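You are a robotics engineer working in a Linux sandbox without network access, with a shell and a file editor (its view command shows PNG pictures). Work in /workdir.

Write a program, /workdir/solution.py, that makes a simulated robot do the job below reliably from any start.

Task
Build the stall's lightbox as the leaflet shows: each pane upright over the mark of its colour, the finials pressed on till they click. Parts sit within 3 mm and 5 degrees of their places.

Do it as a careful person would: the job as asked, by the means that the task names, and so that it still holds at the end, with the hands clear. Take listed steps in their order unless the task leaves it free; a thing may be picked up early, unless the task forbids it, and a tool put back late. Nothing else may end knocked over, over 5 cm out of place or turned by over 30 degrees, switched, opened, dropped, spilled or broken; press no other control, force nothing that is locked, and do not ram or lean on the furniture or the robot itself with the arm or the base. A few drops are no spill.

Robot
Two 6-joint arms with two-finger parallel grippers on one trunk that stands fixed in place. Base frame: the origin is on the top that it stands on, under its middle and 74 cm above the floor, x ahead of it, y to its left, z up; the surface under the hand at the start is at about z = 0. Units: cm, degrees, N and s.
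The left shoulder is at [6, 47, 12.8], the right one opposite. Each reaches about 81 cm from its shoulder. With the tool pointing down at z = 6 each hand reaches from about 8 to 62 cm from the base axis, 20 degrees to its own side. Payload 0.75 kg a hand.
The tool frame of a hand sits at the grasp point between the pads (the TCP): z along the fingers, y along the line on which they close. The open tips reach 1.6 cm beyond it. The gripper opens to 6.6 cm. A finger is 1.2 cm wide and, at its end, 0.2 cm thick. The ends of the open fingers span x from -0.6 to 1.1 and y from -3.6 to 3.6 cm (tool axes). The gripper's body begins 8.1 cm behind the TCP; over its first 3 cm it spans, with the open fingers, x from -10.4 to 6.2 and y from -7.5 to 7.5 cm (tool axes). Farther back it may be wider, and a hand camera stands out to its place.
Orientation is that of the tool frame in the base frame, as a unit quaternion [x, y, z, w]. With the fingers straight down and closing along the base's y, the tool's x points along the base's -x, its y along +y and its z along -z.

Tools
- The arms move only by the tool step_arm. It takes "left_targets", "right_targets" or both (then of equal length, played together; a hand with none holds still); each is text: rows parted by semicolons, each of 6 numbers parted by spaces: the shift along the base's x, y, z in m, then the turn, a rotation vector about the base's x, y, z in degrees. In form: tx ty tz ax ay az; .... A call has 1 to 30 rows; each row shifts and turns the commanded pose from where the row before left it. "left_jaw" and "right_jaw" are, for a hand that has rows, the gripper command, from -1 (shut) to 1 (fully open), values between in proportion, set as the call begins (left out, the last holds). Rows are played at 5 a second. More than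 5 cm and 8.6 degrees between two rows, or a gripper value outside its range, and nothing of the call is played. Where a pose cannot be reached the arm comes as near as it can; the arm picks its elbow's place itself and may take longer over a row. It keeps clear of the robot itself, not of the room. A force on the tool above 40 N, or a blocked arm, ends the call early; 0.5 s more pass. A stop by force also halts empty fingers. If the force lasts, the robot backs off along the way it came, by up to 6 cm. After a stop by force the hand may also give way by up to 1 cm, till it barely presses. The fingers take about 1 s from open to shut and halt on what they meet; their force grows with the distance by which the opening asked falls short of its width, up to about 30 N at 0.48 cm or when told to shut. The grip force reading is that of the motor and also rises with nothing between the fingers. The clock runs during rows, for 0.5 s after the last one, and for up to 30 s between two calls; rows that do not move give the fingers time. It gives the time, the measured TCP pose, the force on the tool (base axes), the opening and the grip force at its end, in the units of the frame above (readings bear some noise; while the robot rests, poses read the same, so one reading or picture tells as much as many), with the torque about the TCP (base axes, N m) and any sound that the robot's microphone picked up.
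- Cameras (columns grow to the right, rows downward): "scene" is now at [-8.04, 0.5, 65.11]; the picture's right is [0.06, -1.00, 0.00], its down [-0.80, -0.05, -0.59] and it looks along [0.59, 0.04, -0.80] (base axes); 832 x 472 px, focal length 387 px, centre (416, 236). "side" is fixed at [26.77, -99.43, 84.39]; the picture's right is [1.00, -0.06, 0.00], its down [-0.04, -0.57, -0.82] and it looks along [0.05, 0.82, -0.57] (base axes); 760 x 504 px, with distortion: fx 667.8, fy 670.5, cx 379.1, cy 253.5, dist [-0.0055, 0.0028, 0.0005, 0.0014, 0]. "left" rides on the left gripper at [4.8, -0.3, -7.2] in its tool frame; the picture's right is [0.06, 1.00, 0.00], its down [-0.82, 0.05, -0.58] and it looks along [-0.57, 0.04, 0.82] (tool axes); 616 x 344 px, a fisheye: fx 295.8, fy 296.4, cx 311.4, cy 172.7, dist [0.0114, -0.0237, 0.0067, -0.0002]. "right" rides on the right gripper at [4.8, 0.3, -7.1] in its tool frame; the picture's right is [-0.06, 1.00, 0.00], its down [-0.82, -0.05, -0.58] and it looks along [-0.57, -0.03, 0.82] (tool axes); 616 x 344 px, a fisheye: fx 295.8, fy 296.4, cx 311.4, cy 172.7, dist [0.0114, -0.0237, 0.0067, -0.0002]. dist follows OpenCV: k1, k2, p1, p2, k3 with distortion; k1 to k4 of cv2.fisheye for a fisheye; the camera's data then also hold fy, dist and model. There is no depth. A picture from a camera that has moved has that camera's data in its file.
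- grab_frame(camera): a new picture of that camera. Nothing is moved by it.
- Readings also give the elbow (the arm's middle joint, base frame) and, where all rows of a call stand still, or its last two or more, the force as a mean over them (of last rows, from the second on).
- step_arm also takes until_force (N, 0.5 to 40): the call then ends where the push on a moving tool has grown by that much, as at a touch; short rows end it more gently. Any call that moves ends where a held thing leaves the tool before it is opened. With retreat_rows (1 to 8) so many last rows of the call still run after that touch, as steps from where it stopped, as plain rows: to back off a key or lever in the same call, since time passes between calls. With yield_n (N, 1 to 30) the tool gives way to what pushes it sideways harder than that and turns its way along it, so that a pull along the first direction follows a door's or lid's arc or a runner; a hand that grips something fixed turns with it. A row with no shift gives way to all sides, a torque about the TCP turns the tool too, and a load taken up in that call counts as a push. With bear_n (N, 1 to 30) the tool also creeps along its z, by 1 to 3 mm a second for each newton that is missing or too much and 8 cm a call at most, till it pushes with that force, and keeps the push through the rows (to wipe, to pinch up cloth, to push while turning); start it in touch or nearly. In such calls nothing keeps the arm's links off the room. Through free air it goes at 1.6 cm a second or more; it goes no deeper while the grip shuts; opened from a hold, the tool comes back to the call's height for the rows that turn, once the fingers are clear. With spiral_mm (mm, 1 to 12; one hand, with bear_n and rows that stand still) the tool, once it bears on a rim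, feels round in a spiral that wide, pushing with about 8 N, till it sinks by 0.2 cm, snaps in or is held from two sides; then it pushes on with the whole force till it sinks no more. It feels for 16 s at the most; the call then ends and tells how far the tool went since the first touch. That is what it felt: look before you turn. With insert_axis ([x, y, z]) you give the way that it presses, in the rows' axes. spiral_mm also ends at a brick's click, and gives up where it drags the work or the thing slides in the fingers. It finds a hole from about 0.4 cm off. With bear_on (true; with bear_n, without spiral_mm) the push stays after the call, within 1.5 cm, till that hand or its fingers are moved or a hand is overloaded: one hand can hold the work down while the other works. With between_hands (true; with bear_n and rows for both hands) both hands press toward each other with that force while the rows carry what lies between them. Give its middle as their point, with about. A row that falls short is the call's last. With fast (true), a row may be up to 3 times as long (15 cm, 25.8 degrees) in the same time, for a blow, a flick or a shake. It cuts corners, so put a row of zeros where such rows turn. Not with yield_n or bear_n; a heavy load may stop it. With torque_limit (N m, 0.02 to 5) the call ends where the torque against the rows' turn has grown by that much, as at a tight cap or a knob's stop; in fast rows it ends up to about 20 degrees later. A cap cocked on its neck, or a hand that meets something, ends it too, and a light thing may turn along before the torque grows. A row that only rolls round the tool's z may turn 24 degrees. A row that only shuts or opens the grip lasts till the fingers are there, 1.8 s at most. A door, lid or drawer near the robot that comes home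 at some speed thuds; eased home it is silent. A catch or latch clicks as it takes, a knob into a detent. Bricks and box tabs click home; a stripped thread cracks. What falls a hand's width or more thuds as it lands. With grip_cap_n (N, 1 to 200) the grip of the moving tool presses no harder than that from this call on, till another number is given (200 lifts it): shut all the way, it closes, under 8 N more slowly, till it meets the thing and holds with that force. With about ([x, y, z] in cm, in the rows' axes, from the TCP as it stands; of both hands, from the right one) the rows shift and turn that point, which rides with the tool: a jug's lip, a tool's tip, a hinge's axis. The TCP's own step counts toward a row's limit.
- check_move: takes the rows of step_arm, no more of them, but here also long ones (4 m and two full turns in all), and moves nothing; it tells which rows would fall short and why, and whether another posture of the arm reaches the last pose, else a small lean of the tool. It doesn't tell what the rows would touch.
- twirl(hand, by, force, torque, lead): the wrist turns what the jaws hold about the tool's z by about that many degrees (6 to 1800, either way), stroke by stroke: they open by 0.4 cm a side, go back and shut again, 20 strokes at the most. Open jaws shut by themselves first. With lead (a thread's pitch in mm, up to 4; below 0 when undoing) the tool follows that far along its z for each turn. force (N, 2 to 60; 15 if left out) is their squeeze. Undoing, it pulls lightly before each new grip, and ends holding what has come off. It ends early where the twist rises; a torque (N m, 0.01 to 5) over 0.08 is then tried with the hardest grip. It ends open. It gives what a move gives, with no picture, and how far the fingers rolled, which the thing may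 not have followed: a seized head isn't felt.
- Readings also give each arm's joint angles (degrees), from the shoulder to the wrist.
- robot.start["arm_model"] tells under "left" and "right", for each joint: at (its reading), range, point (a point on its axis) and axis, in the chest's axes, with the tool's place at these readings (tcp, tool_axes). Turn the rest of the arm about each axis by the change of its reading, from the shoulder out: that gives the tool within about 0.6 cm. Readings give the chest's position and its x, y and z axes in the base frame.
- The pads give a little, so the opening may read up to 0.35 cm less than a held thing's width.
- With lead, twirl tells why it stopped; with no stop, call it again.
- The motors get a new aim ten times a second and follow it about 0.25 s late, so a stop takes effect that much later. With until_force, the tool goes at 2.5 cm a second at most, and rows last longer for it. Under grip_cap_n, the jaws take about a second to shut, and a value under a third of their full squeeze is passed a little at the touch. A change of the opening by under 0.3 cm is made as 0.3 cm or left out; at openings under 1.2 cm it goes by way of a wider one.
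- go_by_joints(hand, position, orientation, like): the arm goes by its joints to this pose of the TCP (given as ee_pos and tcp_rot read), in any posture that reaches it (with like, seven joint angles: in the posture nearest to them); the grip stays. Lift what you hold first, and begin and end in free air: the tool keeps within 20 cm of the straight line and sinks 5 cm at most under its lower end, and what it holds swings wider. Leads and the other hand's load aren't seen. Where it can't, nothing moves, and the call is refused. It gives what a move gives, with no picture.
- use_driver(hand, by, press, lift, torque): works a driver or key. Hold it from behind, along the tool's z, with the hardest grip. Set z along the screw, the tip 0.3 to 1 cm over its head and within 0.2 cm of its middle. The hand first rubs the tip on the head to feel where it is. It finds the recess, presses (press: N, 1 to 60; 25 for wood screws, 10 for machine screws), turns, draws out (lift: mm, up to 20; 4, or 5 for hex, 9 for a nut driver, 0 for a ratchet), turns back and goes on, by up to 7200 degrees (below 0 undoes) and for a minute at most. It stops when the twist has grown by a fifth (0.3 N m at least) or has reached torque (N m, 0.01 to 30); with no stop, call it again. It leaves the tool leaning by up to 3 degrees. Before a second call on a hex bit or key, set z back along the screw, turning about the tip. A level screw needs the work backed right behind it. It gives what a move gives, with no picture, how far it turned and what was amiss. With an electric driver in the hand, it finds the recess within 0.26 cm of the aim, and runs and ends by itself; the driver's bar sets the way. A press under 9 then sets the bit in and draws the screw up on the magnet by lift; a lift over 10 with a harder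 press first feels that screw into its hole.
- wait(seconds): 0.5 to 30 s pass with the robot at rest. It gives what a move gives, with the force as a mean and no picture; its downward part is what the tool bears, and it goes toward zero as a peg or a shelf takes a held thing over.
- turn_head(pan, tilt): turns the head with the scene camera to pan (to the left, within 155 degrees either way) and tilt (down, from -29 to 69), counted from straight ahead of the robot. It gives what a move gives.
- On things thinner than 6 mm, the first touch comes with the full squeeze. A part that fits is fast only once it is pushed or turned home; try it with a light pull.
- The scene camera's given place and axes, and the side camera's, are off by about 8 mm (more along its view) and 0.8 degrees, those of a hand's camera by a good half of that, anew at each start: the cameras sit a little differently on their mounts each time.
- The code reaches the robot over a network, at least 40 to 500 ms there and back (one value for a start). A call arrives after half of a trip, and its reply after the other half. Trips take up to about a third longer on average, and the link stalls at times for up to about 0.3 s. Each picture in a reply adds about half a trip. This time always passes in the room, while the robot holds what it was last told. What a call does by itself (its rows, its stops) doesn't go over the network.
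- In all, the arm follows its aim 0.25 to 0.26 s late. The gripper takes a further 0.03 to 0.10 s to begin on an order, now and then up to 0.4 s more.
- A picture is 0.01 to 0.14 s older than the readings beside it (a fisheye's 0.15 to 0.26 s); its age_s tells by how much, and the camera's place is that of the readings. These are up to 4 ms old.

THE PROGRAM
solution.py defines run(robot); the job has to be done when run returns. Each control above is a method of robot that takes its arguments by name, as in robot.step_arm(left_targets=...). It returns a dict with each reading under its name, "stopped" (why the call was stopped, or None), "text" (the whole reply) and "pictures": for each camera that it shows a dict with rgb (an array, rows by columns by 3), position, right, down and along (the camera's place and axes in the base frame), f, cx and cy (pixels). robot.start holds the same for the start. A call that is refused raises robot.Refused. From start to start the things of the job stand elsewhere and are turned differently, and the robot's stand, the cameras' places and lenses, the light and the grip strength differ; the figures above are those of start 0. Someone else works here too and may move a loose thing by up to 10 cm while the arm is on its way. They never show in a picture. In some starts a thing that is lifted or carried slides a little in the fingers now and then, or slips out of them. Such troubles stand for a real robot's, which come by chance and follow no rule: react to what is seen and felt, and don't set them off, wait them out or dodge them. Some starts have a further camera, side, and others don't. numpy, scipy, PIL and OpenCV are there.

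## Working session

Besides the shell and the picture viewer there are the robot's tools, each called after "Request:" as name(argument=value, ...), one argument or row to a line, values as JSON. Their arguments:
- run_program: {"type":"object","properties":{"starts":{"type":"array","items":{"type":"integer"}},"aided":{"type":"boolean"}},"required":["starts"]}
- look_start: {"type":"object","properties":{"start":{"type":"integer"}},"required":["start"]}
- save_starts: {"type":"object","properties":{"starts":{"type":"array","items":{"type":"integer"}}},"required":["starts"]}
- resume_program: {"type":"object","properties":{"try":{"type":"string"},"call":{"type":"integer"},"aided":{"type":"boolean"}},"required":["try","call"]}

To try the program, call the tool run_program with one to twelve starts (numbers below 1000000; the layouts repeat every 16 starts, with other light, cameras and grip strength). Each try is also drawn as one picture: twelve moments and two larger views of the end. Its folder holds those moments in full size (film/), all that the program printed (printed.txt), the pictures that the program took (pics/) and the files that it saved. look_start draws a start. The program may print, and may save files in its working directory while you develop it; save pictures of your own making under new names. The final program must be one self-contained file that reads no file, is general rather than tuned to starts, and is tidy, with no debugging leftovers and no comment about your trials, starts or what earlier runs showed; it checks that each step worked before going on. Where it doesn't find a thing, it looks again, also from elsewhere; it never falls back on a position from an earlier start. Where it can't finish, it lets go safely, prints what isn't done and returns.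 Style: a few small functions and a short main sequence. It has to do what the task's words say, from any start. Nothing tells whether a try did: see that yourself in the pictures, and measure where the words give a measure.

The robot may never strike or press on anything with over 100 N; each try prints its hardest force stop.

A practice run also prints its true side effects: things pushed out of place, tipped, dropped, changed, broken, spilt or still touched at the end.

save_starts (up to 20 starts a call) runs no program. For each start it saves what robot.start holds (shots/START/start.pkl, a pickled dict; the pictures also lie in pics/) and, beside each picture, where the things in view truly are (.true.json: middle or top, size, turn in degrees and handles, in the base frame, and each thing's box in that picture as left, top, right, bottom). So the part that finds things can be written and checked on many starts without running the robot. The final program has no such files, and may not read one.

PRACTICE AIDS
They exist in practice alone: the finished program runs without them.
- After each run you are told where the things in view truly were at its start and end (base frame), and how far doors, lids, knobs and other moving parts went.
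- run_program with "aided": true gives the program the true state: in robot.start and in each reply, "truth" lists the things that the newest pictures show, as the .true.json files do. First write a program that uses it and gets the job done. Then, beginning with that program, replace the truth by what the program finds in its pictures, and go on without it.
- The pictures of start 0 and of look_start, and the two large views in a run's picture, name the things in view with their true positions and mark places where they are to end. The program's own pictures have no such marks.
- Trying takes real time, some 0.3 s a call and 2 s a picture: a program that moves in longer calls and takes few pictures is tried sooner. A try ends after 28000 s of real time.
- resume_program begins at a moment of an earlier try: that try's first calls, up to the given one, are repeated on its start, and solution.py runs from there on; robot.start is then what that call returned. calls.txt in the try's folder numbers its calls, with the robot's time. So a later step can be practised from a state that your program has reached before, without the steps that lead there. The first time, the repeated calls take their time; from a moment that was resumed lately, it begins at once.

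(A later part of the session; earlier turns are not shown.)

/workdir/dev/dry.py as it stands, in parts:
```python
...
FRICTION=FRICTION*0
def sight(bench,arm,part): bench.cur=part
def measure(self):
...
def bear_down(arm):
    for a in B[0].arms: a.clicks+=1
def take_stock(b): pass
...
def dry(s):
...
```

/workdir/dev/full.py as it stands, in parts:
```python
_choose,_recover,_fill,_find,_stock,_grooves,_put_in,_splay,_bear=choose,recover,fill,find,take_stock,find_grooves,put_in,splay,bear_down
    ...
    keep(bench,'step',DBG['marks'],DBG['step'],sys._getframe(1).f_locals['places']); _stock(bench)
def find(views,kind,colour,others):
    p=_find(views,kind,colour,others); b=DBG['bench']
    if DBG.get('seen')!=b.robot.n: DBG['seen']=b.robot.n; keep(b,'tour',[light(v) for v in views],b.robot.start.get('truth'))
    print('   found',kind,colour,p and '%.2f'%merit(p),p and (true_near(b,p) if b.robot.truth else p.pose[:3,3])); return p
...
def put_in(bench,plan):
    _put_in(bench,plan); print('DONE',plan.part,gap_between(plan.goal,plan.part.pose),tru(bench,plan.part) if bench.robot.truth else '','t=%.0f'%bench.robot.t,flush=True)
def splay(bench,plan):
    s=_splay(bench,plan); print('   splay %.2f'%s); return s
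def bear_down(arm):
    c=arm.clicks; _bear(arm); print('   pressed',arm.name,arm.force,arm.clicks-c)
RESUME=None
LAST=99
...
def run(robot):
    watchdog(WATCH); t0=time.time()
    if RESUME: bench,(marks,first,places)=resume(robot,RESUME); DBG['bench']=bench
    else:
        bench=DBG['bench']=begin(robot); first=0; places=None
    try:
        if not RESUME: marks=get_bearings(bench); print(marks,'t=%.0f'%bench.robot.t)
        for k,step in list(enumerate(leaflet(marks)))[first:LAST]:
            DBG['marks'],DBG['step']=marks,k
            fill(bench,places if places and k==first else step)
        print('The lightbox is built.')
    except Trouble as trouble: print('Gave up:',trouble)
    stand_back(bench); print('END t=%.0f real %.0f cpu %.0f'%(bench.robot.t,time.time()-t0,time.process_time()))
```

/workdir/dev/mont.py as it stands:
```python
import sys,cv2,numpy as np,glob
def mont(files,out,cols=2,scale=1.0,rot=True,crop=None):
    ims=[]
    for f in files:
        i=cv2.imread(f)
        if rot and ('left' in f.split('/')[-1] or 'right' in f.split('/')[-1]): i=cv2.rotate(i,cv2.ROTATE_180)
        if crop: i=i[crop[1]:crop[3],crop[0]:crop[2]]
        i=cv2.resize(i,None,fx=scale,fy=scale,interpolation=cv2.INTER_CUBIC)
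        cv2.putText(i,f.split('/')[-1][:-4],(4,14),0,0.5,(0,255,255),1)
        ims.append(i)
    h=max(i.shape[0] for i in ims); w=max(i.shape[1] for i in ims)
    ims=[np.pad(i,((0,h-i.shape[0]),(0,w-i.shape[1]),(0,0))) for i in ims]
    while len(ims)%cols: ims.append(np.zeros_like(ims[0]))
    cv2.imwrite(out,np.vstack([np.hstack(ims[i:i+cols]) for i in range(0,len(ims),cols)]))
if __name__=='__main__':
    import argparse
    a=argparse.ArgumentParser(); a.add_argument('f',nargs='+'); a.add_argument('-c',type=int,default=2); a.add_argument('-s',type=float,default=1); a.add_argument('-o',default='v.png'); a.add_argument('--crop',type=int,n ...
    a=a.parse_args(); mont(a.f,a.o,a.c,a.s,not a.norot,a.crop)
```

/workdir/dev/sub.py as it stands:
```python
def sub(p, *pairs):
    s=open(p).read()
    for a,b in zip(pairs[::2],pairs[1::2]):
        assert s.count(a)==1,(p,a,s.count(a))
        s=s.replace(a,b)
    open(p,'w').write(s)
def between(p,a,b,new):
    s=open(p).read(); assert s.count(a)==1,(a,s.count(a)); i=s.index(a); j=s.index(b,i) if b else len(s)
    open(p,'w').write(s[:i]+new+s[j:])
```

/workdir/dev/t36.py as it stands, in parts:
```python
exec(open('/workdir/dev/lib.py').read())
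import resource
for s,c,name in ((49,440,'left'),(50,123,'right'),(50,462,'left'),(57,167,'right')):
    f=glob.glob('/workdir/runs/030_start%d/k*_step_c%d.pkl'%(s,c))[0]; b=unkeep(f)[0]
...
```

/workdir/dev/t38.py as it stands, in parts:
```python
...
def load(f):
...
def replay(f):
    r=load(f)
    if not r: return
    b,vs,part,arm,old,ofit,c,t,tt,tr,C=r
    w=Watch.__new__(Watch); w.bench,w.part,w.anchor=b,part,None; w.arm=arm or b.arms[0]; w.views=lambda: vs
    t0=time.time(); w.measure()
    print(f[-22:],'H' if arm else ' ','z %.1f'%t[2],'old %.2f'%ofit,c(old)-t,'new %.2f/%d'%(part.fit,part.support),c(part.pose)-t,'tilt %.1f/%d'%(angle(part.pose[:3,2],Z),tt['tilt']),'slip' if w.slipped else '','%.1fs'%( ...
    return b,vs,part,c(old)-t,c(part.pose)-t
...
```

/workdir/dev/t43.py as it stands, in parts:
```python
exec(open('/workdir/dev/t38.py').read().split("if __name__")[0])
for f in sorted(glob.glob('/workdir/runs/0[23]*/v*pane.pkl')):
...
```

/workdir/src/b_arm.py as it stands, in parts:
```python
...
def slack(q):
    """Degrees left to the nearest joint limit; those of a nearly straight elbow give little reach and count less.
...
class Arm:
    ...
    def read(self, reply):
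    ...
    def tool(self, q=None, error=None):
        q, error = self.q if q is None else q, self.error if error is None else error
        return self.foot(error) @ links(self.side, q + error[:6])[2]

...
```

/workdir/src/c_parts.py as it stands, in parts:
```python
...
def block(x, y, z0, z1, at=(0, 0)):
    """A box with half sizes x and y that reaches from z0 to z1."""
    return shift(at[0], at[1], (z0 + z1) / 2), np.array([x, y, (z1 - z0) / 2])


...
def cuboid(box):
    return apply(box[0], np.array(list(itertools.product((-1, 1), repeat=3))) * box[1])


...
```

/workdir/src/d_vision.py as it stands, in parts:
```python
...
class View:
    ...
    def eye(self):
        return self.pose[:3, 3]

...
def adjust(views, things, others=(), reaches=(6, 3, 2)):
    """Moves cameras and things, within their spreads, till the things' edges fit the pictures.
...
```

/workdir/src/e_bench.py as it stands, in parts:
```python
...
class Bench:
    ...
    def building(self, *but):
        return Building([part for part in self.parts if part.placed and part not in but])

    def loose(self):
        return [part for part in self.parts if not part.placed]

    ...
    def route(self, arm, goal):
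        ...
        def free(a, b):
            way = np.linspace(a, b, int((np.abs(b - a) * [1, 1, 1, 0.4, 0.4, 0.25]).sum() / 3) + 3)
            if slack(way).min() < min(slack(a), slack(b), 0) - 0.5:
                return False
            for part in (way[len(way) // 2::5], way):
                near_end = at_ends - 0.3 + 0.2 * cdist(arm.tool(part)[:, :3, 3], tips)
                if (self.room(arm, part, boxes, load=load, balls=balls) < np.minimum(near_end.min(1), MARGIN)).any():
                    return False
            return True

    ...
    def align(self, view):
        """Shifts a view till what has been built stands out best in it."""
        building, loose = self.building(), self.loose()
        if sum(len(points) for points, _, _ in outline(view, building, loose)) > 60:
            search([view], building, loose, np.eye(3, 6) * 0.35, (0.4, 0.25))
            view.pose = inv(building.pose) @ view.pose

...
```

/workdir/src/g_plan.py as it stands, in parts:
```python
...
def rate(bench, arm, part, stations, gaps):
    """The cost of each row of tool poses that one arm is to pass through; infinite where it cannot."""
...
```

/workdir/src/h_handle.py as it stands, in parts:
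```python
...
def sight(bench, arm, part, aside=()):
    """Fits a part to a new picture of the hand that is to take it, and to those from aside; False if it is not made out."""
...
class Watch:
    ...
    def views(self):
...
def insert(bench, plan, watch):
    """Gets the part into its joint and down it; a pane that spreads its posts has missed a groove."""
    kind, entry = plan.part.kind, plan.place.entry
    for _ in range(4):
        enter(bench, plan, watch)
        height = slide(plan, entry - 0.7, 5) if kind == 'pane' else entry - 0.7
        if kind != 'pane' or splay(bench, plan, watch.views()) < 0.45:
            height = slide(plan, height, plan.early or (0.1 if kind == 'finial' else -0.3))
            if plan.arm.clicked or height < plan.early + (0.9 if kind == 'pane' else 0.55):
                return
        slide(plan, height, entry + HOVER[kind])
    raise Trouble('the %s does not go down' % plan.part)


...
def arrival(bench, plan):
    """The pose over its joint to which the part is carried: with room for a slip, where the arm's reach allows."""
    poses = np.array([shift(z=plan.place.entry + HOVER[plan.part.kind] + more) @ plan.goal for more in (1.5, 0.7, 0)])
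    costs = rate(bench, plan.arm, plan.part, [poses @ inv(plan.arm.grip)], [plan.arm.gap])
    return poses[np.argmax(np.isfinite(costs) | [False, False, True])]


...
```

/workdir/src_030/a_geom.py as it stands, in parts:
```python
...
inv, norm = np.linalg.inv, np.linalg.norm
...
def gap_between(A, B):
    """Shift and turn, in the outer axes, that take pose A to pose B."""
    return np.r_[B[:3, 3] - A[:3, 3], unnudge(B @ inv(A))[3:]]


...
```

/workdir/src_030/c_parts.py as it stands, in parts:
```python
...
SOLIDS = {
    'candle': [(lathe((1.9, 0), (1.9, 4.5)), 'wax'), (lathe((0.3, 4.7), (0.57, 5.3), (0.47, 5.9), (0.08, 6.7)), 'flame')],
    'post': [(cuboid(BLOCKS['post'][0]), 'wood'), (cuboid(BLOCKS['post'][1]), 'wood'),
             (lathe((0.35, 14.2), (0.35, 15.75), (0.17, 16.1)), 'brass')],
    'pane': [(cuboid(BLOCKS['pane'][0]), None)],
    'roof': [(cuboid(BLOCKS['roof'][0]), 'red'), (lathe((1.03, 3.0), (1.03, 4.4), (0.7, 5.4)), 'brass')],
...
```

```bash
cd /workdir && python3 - <<'E'
exec(open('/workdir/dev/sub.py').read())
sub('src/h_handle.py',"watch.views()) < 0.45","watch.views()) < 0.58")
sub('dev/t38.py',"w.views=lambda: vs","w.views=lambda: [b.align(v) or v for v in vs]")
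sub('dev/dry.py',"def sight(bench,arm,part): bench.cur=part","def sight(bench,arm,part,aside=()): bench.cur=part; return True\ndef splay(*a): return 0\nBench.align=lambda s,v: None\nBench.look=lambda s,a: copy.copy(a.open_view)\n_adj=adjust\ndef adjust(*a,**k): pass",
"    for a in B[0].arms: a.clicks+=1","    for a in B[0].arms: a.clicked=True")
sub('dev/full.py',
"""def find(views,kind,colour,others):
    p=_find(views,kind,colour,others); b=DBG['bench']""","""def find(b,views,kind,colour):
    p=_find(b,views,kind,colour)""",
"""    _put_in(bench,plan); print('DONE',plan.part,gap_between(plan.goal,plan.part.pose),tru""","""    _put_in(bench,plan); print('DONE',plan.part,tru""",
"""def splay(bench,plan):
    s=_splay(bench,plan); print('   splay %.2f'%s); return s
def bear_down(arm):
    c=arm.clicks; _bear(arm); print('   pressed',arm.name,arm.force,arm.clicks-c)
""","""def splay(bench,plan,views):
    s=_splay(bench,plan,views); print('   splay %.2f'%s); return s
def bear_down(arm):
    T,q,aim,n=arm.tool(),arm.q,arm.aim,arm.robot.n; _bear(arm)
    J=np.array([gap_between(arm.tool(),arm.tool(arm.q+0.01*e))/0.01 for e in np.eye(6)]).T
    print('   pressed',arm.name,'held' if arm.held else 'astride',arm.force,arm.clicked,'steps',arm.robot.n-n,'moved',gap_between(T,arm.tool()),'lag',arm.aim-arm.q,'tau',arm.force@J[:3]*0.573)
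""",
"'END t=%.0f real %.0f cpu %.0f'%(bench.robot.t,time.time()-t0,time.process_time())","'END t=%.0f real %.0f cpu %.0f MB %d'%(bench.robot.t,time.time()-t0,time.process_time(),resource.getrusage(0).ru_maxrss/1024)",
"RESUME=None","import resource\nRESUME=None")
E
(timeout 570 python3 dev/dry.py 0 1 2 3 4 5 6 7 > /tmp/a.txt 2>&1 & timeout 570 python3 dev/dry.py 8 9 10 11 12 13 14 15 > /tmp/b.txt 2>&1; wait); cat /tmp/a.txt /tmp/b.txt
```

```text
Traceback (most recent call last):
  File "/workdir/dev/dry.py", line 47, in <module>
    for s in map(int,sys.argv[1:]): dry(s)
                                    ~~~^^^
  File "/workdir/dev/dry.py", line 40, in dry
    for g in leaflet(('yellow','pink','green','orange')): fill(b,g)
                                                          ~~~~^^^^^
  File "<string>", line 1828, in fill
  File "<string>", line 1767, in put_in
  File "<string>", line 1734, in arrival
  File "<string>", line 1273, in rate
ValueError: zero-size array to reduction operation maximum which has no identity
Traceback (most recent call last):
  File "/workdir/dev/dry.py", line 47, in <module>
    for s in map(int,sys.argv[1:]): dry(s)
                                    ~~~^^^
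  File "/workdir/dev/dry.py", line 40, in dry
    for g in leaflet(('yellow','pink','green','orange')): fill(b,g)
                                                          ~~~~^^^^^
  File "<string>", line 1828, in fill
  File "<string>", line 1767, in put_in
  File "<string>", line 1734, in arrival
  File "<string>", line 1273, in rate
ValueError: zero-size array to reduction operation maximum which has no identity
```

```bash
cd /workdir && python3 - <<'E'
exec(open('/workdir/dev/sub.py').read())
sub('src/h_handle.py',"    costs = rate(bench, plan.arm, plan.part, [poses @ inv(plan.arm.grip)], [plan.arm.gap])\n",
"    at = poses @ inv(plan.arm.grip)\n    costs = rate(bench, plan.arm, plan.part, [at, at[[2, 2, 2]]], [plan.arm.gap])\n")
E
(timeout 570 python3 dev/dry.py 0 1 2 3 4 5 6 7 > /tmp/a.txt 2>&1 & timeout 570 python3 dev/dry.py 8 9 10 11 12 13 14 15 > /tmp/b.txt 2>&1; wait); cat /tmp/a.txt /tmp/b.txt
```

```text
0 y2 can R 1.6/10 | pos L 3.2/50 | pos L 2.5/10 | pos L 2.4/30 | pos L 2.0/0 | gre R 3.0/30 | ora R 3.4/30 | pin>L 4.6/10 | !!out of reach @put_in/carry/travel/follow/play | pin L 1.7/10 | yel R 4.5/40e2 | roo L 1.9/20 | fin R 2.0/50 | fin R 2.7/40 | fin_L 3.9/20 | fin L 1.7/50 | fin_R 5.2/20 | fin R 1.8/50 cpu 45s robot 1208s
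1 y2 can L 1.5/10 | pos L 3.2/50 | !!out of reach @put_in/release/measure/move_on/follow/play | pos R 2.6/20 | pos L 2.5/10 | pos L 2.4/30 | pos L 2.0/0 | gre R 3.0/30 | ora R 3.4/30 | pin>L 4.6/10 | yel R 4.5/40e2 | roo L 1.9/20 | fin R 2.2/50 | fin R 2.9/40 | fin R 2.4/70 | fin R 2.9/70 cpu 41s robot 1240s
2 y-3 can R 1.3/0 | pos L 3.2/50 | pos L 2.9/20 | pos L 3.1/50 | pos L 2.2/30 | !!out of reach @put_in/release/measure/move_on/follow/play | pos L 2.2/30 | ora R 1.9/10 | gre R 2.0/10 | yel R 3.9/40e1 | pin R 5.2/60e3 | roo L 2.4/30 | fin R 2.5/60 | fin L 2.0/50 | fin R 1.9/50 | fin R 2.6/70 cpu 35s robot 1131s
3 y2 can L 1.3/10 | pos L 3.2/50 | !!out of reach @put_in/carry/travel/follow/play | pos L 0.7/50 | pos L 2.5/10 | pos L 2.5/30 | !!out of reach @put_in/carry/travel/follow/play | pos L 0.6/30 | pos L 2.0/0 | gre R 3.0/30 | ora R 3.4/30 | pin>L 4.6/10 | yel R 4.5/40e2 | !!out of reach @put_in/__init__/move_on/follow/play | yel R 2.9/40e2 | roo L 1.9/20 | fin R 1.8/50 | fin L 2.1/50 | fin R 3.0/80 | fin_L 5.2/30 | fin L 1.6/50 cpu 36s robot 1168s
4 y12 can L 1.0/0 | pos L 2.7/10 | pos L 2.1/0 | pos L 2.4/0 | pos L 2.3/0 | yel L 3.6/30e1 | gre>L 4.5/10 | pin>L 3.9/0 | ora>L 5.3/20e1 | roo L 1.0/0 | fin R 2.3/70 | fin L 3.3/90 | fin R 3.3/89 | !!out of reach @put_in/__init__/move_on/follow/play | fin R 1.5/90 | fin_R 5.5/10 | fin L 1.9/50 cpu 43s robot 1196s
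5 y7 can L 1.3/0 | pos L 3.0/20 | !!out of reach @fetch/pick/seize/travel/follow/play | pos L 3.0/20 | pos L 2.2/10 | pos L 2.7/10 | pos L 2.3/0 | gre R 4.2/40e2 | pin>L 4.1/0 | yel L 4.7/40e2 | ora R 5.4/50e3 | roo L 1.4/10 | fin R 1.9/50 | fin L 2.4/50 | fin R 2.3/70 | fin R 2.9/70 cpu 34s robot 1059s
6 y7 can L 1.1/0 | pos L 3.0/20 | pos L 2.2/10 | pos L 2.7/10 | pos L 2.3/0 | gre R 4.2/40e2 | pin>L 4.1/0 | yel L 4.7/40e2 | ora R 5.4/50e3 | roo L 1.4/10 | fin R 1.9/50 | fin L 2.7/40 | fin R 2.9/89 | fin_R 4.6/30 | fin L 1.8/50 cpu 35s robot 1125s
7 y7 can L 1.5/0 | pos L 3.0/20 | pos L 2.2/10 | pos L 2.7/10 | pos L 2.3/0 | gre R 4.2/40e2 | pin>L 4.1/0 | yel L 4.7/40e2 | ora R 5.4/50e3 | roo L 1.4/10 | fin R 2.0/50 | fin_R 4.1/0 | fin L 1.8/50 | fin R 2.7/70 | fin_R 4.2/20 | fin L 1.8/50 cpu 40s robot 1128s
8 y2 can L 2.6/60 | pos L 3.2/50 | pos L 2.5/10 | pos L 2.5/30 | pos L 2.0/0 | gre R 3.0/30 | ora R 3.4/30 | !!out of reach @put_in/carry/make_way/park/follow/play | ora R 1.9/30 | pin>L 4.6/10 | yel R 4.5/40e2 | roo L 1.9/20 | fin R 2.1/50 | fin_L 4.0/40 | fin L 1.7/50 | fin R 3.9/89 | fin_L 4.8/0 | fin L 1.6/50 | !!out of reach @put_in/__init__/move_on/follow/play | fin L 1.3/50 cpu 46s robot 1156s
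9 y-3 can R 1.3/0 | pos L 3.2/50 | pos L 2.9/20 | pos L 3.1/50 | pos L 2.2/30 | !!out of reach @put_in/insert/enter/measure_load/measure/move_on/follow/play | pos L 0.5/30 | ora R 1.9/10 | gre R 2.0/10 | yel R 3.9/40e1 | pin R 5.2/60e3 | roo L 2.4/30 | fin R 1.7/50 | fin R 3.9/60 | fin R 2.4/80 | fin_R 4.3/30 | fin R 1.9/50 cpu 38s robot 1122s
10 y2 can L 1.4/10 | pos L 3.2/50 | pos L 2.5/10 | pos L 2.4/30 | pos L 2.0/0 | gre R 3.0/30 | !!out of reach @put_in/carry/make_way/park/follow/play | gre R 1.4/30 | ora R 3.4/30 | !!out of reach @fetch/pick/seize/travel/follow/play | ora R 3.4/30 | pin>L 4.6/10 | yel R 4.5/40e2 | !!out of reach @put_in/__init__/move_on/follow/play | yel R 2.9/40e2 | roo L 1.9/20 | fin R 1.8/50 | fin_R 4.4/20 | fin L 1.9/50 | fin_R 5.5/30 | fin R 1.6/50 | fin_L 5.3/40 | fin L 1.6/50 cpu 49s robot 1183s
11 y2 can R 1.6/10 | pos L 3.2/50 | pos L 2.5/10 | pos L 2.4/30 | pos L 2.0/0 | gre R 3.0/30 | ora R 3.4/30 | pin>L 4.6/10 | yel R 4.5/40e2 | roo L 1.9/20 | fin R 2.3/50 | fin L 2.0/50 | fin R 2.4/60 | !!out of reach @put_in/insert/enter/measure_load/measure/move_on/follow/play | fin R 1.4/60 | !!out of reach @put_in/__init__/move_on/follow/play | fin R 2.9/60 | fin_R 4.3/20 | fin R 1.8/50 cpu 38s robot 1171s
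12 y-3 can L 1.6/10 | pos L 3.2/50 | pos L 2.9/20 | pos L 3.1/50 | pos L 2.2/30 | !!out of reach @put_in/release/measure/move_on/follow/play | pos L 2.2/30 | ora R 1.9/10 | !!out of reach @put_in/carry/travel/follow/play | ora R 1.4/10 | gre R 2.0/10 | yel R 3.9/40e1 | pin R 5.2/60e3 | roo L 2.4/30 | fin R 2.0/50 | fin R 2.8/40 | fin R 2.4/60 | fin_R 4.7/10 | fin R 1.7/50 cpu 39s robot 1179s
13 y-3 can R 1.4/0 | pos L 3.2/50 | !!out of reach @put_in/insert/enter/measure_load/measure/move_on/follow/play | pos L 0.8/50 | pos L 2.9/20 | pos L 3.1/50 | pos L 2.2/30 | ora R 1.9/10 | gre R 2.0/10 | yel R 3.9/40e1 | pin R 5.2/60e3 | roo L 2.4/30 | fin R 1.9/50 | fin_R 4.3/40 | fin L 1.6/50 | fin R 2.5/70 | fin_R 4.7/0 | fin R 1.7/50 cpu 38s robot 1116s
14 y-3 can L 1.6/10 | pos L 3.2/50 | pos L 2.9/20 | !!out of reach @put_in/insert/enter/measure_load/measure/move_on/follow/play | pos L 0.8/20 | pos L 3.1/50 | pos L 2.2/30 | ora R 1.9/10 | gre R 2.0/10 | yel R 3.9/40e1 | pin R 5.2/60e3 | roo L 2.4/30 | fin R 2.0/50 | fin R 3.2/40 | fin R 2.0/50 | !!out of reach @put_in/insert/enter/measure_load/measure/move_on/follow/play | fin R 1.4/50 | fin_L 4.8/0 | fin L 1.6/50 cpu 37s robot 1179s
15 y-3 can R 1.2/0 | pos L 3.2/50 | pos L 2.9/20 | pos L 3.1/50 | pos L 2.2/30 | ora R 1.9/10 | gre R 2.0/10 | yel R 3.9/40e1 | pin R 5.2/60e3 | roo L 2.4/30 | fin R 2.2/60 | fin L 2.2/50 | fin_R 4.7/0 | fin R 1.6/50 | fin_L 4.8/10 | fin L 1.6/50 cpu 37s robot 1106s
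```

```bash
cd /workdir && python3 - <<'E'
exec(open('/workdir/dev/sub.py').read())
sub('src/e_bench.py',"min(slack(a), slack(b), 0) - 0.5","min(slack(arm.aim), 0) - 0.5")
E
(timeout 570 python3 dev/dry.py 0 1 2 3 4 5 6 7 > /tmp/a.txt 2>&1 & timeout 570 python3 dev/dry.py 8 9 10 11 12 13 14 15 > /tmp/b.txt 2>&1; wait); cat /tmp/a.txt /tmp/b.txt | grep -o '^[0-9]* \|!![^|]*\|GAVE UP\|cpu.*' | tr '\n' ' '
```

```text
0  cpu 52s robot 1207s 1  cpu 41s robot 1141s 2  cpu 38s robot 1107s 3  cpu 42s robot 1134s 4  cpu 48s robot 1197s 5  cpu 37s robot 1040s 6  cpu 43s robot 1119s 7  cpu 47s robot 1120s 8  cpu 52s robot 1152s 9  cpu 43s robot 1122s 10  cpu 52s robot 1191s 11  cpu 45s robot 1127s 12  cpu 40s robot 1144s 13  cpu 46s robot 1122s 14  cpu 46s robot 1128s 15  cpu 42s robot 1111s 
```

```bash
cd /workdir && grep -h "^END" runs/030*/printed.txt; for s in 48 49 50 52 56 57; do stat -c '%y' runs/030_start$s/solution.py runs/030_start$s/printed.txt | cut -c12-19 | tr '\n' ' '; wc -l < runs/030_start$s/calls.txt; done; (timeout 280 python3 dev/t38.py '030_start5[27]/v*p[oa][sn][te].pkl' > /tmp/a.txt 2>&1 & timeout 280 python3 dev/t38.py '030_start*/v*roof.pkl' '030_start49/v*pane.pkl' '030_start*/v*candle.pkl' > /tmp/b.txt 2>&1; wait); tail -1 /tmp/a.txt; tail -1 /tmp/b.txt; cat /tmp/a.txt /tmp/b.txt | grep -v "candle\|post" | cut -c1-120 | awk 'NR%3==0'
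```

```text
END t=2083 real 3059 cpu 160
END t=1719 real 3053 cpu 173
END t=1607 real 2748 cpu 103
13:58:24 14:49:25 884
13:58:04 14:41:35 710
13:58:03 14:48:57 864
13:58:18 14:44:04 839
13:58:00 14:11:28 282
13:58:04 14:43:53 777
_start57/v016_post.pkl H z 12.2 old 0.80 [-0.03 -0.1   0.14] new 0.83/153 [-0.03 -0.08  0.13] tilt 0.5/0  0.3s
median old [0.05 0.06 0.05] new [0.04 0.05 0.05] p90 old [0.15 0.18 0.15] new [0.12 0.14 0.13]
_start52/v030_pane.pkl H z 22.0 old 0.83 [-0.02 -0.03  0.  ] new 0.85/187 [-0.01 -0.05 -0.01] tilt 0.2/0  0.3s
_start52/v035_pane.pkl H z 25.1 old 0.93 [0.24 0.1  0.1 ] new 0.96/195 [0.13 0.13 0.05] tilt 1.8/2 slip 0.5s
_start52/v038_pane.pkl H z 15.2 old 0.88 [ 0.23 -0.03  0.07] new 0.70/111 [ 0.58 -0.05 -0.27] tilt 1.4/1 slip 0.3s
_start52/v041_pane.pkl H z 22.0 old 0.89 [0.21 0.03 0.07] new 0.93/202 [0.16 0.11 0.07] tilt 0.2/0  0.3s
_start52/v046_pane.pkl H z 25.3 old 0.92 [ 0.19 -0.18  0.1 ] new 0.90/216 [ 0.09 -0.    0.02] tilt 2.3/3 slip 0.4s
_start52/v049_pane.pkl H z 22.1 old 0.90 [ 0.1  -0.06  0.04] new 0.91/196 [0.16 0.   0.05] tilt 0.2/0  0.3s
_start52/v054_pane.pkl H z 24.8 old 0.95 [0.19 0.03 0.04] new 0.94/180 [0.09 0.1  0.09] tilt 2.3/2 slip 0.6s
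_start52/v057_pane.pkl H z 14.9 old 0.77 [ 0.17  0.22 -0.04] new 0.75/108 [0.18 0.25 0.02] tilt 0.8/1  0.3s
_start49/v059_roof.pkl H z 20.4 old 0.81 [ 0.15 -0.14 -0.01] new 0.85/302 [ 0.18  0.   -0.08] tilt 0.3/1  0.4s
_start50/v060_roof.pkl H z 21.6 old 0.62 [ 0.04 -0.13 -0.09] new 0.69/262 [ 0.01 -0.25  0.06] tilt 0.7/0 slip 0.4s
_start52/v060_roof.pkl H z 22.8 old 0.83 [0.03 0.06 0.05] new 0.82/315 [-0.11  0.12 -0.04] tilt 2.2/2 slip 0.4s
_start52/v063_roof.pkl   z 19.2 old 0.67 [-0.04 -0.05  0.22] new 0.67/242 [-0.22  0.01  0.22] tilt 0.5/0  0.4s
_start57/v056_roof.pkl H z 20.3 old 0.72 [ 0.15 -0.19 -0.07] new 0.62/213 [ 0.1  -0.25 -0.13] tilt 0.4/1 slip 0.4s
_start49/v030_pane.pkl H z 23.3 old 0.94 [ 0.14 -0.16 -0.02] new 0.91/223 [ 0.08 -0.04 -0.02] tilt 0.2/0  0.3s
_start49/v033_pane.pkl   z 10.1 old 0.79 [ 0.14 -0.51 -0.09] new 0.84/70 [ 0.15 -0.23 -0.03] tilt 0.6/0  0.3s
_start49/v038_pane.pkl H z 23.1 old 0.84 [-0.02 -0.1  -0.01] new 0.83/202 [ 0.05 -0.02 -0.01] tilt 1.4/1  0.3s
_start49/v041_pane.pkl   z 10.1 old 0.78 [ 0.03  0.06 -0.15] new 0.82/45 [-0.09  0.06 -0.04] tilt 0.5/0  0.3s
_start49/v045_pane.pkl H z 25.1 old 0.94 [-0.21 -0.12 -0.01] new 0.93/210 [-0.08 -0.13  0.02] tilt 2.2/3 slip 0.3s
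_start49/v048_pane.pkl H z 14.8 old 0.83 [-0.13  0.01 -0.04] new 0.82/78 [-0.11 -0.01 -0.02] tilt 1.2/1 slip 0.3s
_start49/v053_pane.pkl H z 23.2 old 0.93 [0.21 0.06 0.01] new 0.92/232 [0.08 0.05 0.01] tilt 0.2/0 slip 0.3s
_start49/v056_pane.pkl   z 10.1 old 0.98 [ 0.15  0.09 -0.01] new 0.93/57 [ 0.12 -0.03  0.06] tilt 0.6/0  0.3s
```

```bash
cd /workdir && cat > dev/t44.py <<'E'
exec(open('/workdir/dev/t38.py').read().split("if __name__")[0])
data=[]
for f in sorted(glob.glob('/workdir/runs/030_start*/v*roof.pkl')):
    r=load(f)
    if r: data.append(r)
for z0,z1 in ((0,.6),(0,.8),(.1,.8),(.2,.8),(.2,.9),(.3,.9)):
    SOLIDS['roof'][0]=(cuboid(block(7.5,7.5,z0,z1)),'red'); E=[];S=0
    for b,vs,part,arm,old,ofit,c,t,tt,tr,C in data:
        ws=[copy.copy(v) for v in vs]
        for w in ws: w.pose=w.fitted
        part.pose=old; part.spread=np.r_[.3,.3,.6,2,2,2]
        adjust(ws,[b.building(),part],b.loose(),(6,4,3,2)); E.append(c(part.pose)-t); S+=part.support
    E=np.array(E); print(z0,z1,S,'z',E[:,2],'xy',np.sqrt((E[:,:2]**2).mean()),flush=True)
E
timeout 400 python3 dev/t44.py
```

```text
0 0.6 3990.0 z [ 0.08  0.    0.27  0.06  0.05  0.09  0.26  0.06  0.07 -0.04  0.33  0.15  0.1  -0.01  0.17] xy 0.09964822913519653
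0 0.8 4118.0 z [-0.01 -0.07  0.08 -0.05  0.09  0.02  0.24 -0.05 -0.06 -0.27  0.26  0.07  0.01  0.01  0.12] xy 0.14900134511046725
0.1 0.8 4124.0 z [-0.06 -0.16  0.05 -0.1   0.04 -0.03  0.34 -0.09 -0.09 -0.25  0.17  0.01 -0.03 -0.04  0.08] xy 0.13421995096665362
0.2 0.8 4087.0 z [-0.12 -0.22 -0.03 -0.15 -0.04 -0.05  0.3  -0.13 -0.13 -0.18  0.2  -0.03 -0.11 -0.06  0.02] xy 0.1315099456683362
0.2 0.9 4077.0 z [-0.16 -0.27 -0.02 -0.21 -0.13 -0.13  0.21 -0.17 -0.19 -0.36  0.14 -0.08 -0.12 -0.07 -0.01] xy 0.12970919028768013
0.3 0.9 4007.0 z [-0.22 -0.28 -0.11 -0.25 -0.12 -0.13  0.14 -0.21 -0.24 -0.37  0.09 -0.12 -0.15 -0.13 -0.08] xy 0.13460039107824606
```

```bash
cd /workdir && sed -i 's/for z0,z1 in (.*):/for h,z0,z1 in ((7.5,0,.7),(7.45,0,.7),(7.4,0,.7),(7.4,0,.8),(7.55,0,.6),(7.5,0.1,.7)):/; s/block(7.5,7.5,z0,z1)/block(h,h,z0,z1)/; s/print(z0,/print(h,z0,/' dev/t44.py && timeout 400 python3 dev/t44.py; python3 dev/mont.py runs/030_start52/s06[12]_roof.jpg runs/030_start57/s056_roof.jpg -c 1 --norot
```

```text
7.5 0 0.7 4107.0 z [ 0.03 -0.04  0.17 -0.01  0.16  0.06  0.31  0.01  0.01 -0.15  0.29  0.1   0.05 -0.02  0.13] xy 0.13136163584815552
7.45 0 0.7 4080.0 z [ 0.03 -0.05  0.15  0.01  0.05  0.04  0.39  0.02 -0.   -0.15  0.28  0.12  0.04 -0.07  0.13] xy 0.10119348770894113
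7.4 0 0.7 3991.0 z [ 0.03 -0.07  0.12  0.01  0.05 -0.03  0.35  0.04 -0.01 -0.09  0.27  0.08  0.04 -0.06  0.12] xy 0.09654959763447103
7.4 0 0.8 4116.0 z [-0.02 -0.1   0.1  -0.02  0.07 -0.04  0.34 -0.05 -0.08 -0.2   0.19  0.05 -0.01 -0.    0.06] xy 0.1261704179385813
7.55 0 0.6 4045.0 z [ 0.09 -0.01  0.24  0.01  0.18  0.12  0.34  0.06  0.11 -0.09  0.34  0.16  0.11  0.    0.21] xy 0.12978733472049364
7.5 0.1 0.7 4078.0 z [-0.02 -0.14  0.15 -0.03  0.06  0.01  0.39 -0.02 -0.04 -0.2   0.23  0.05  0.01 -0.03  0.11] xy 0.12156517510460074
```

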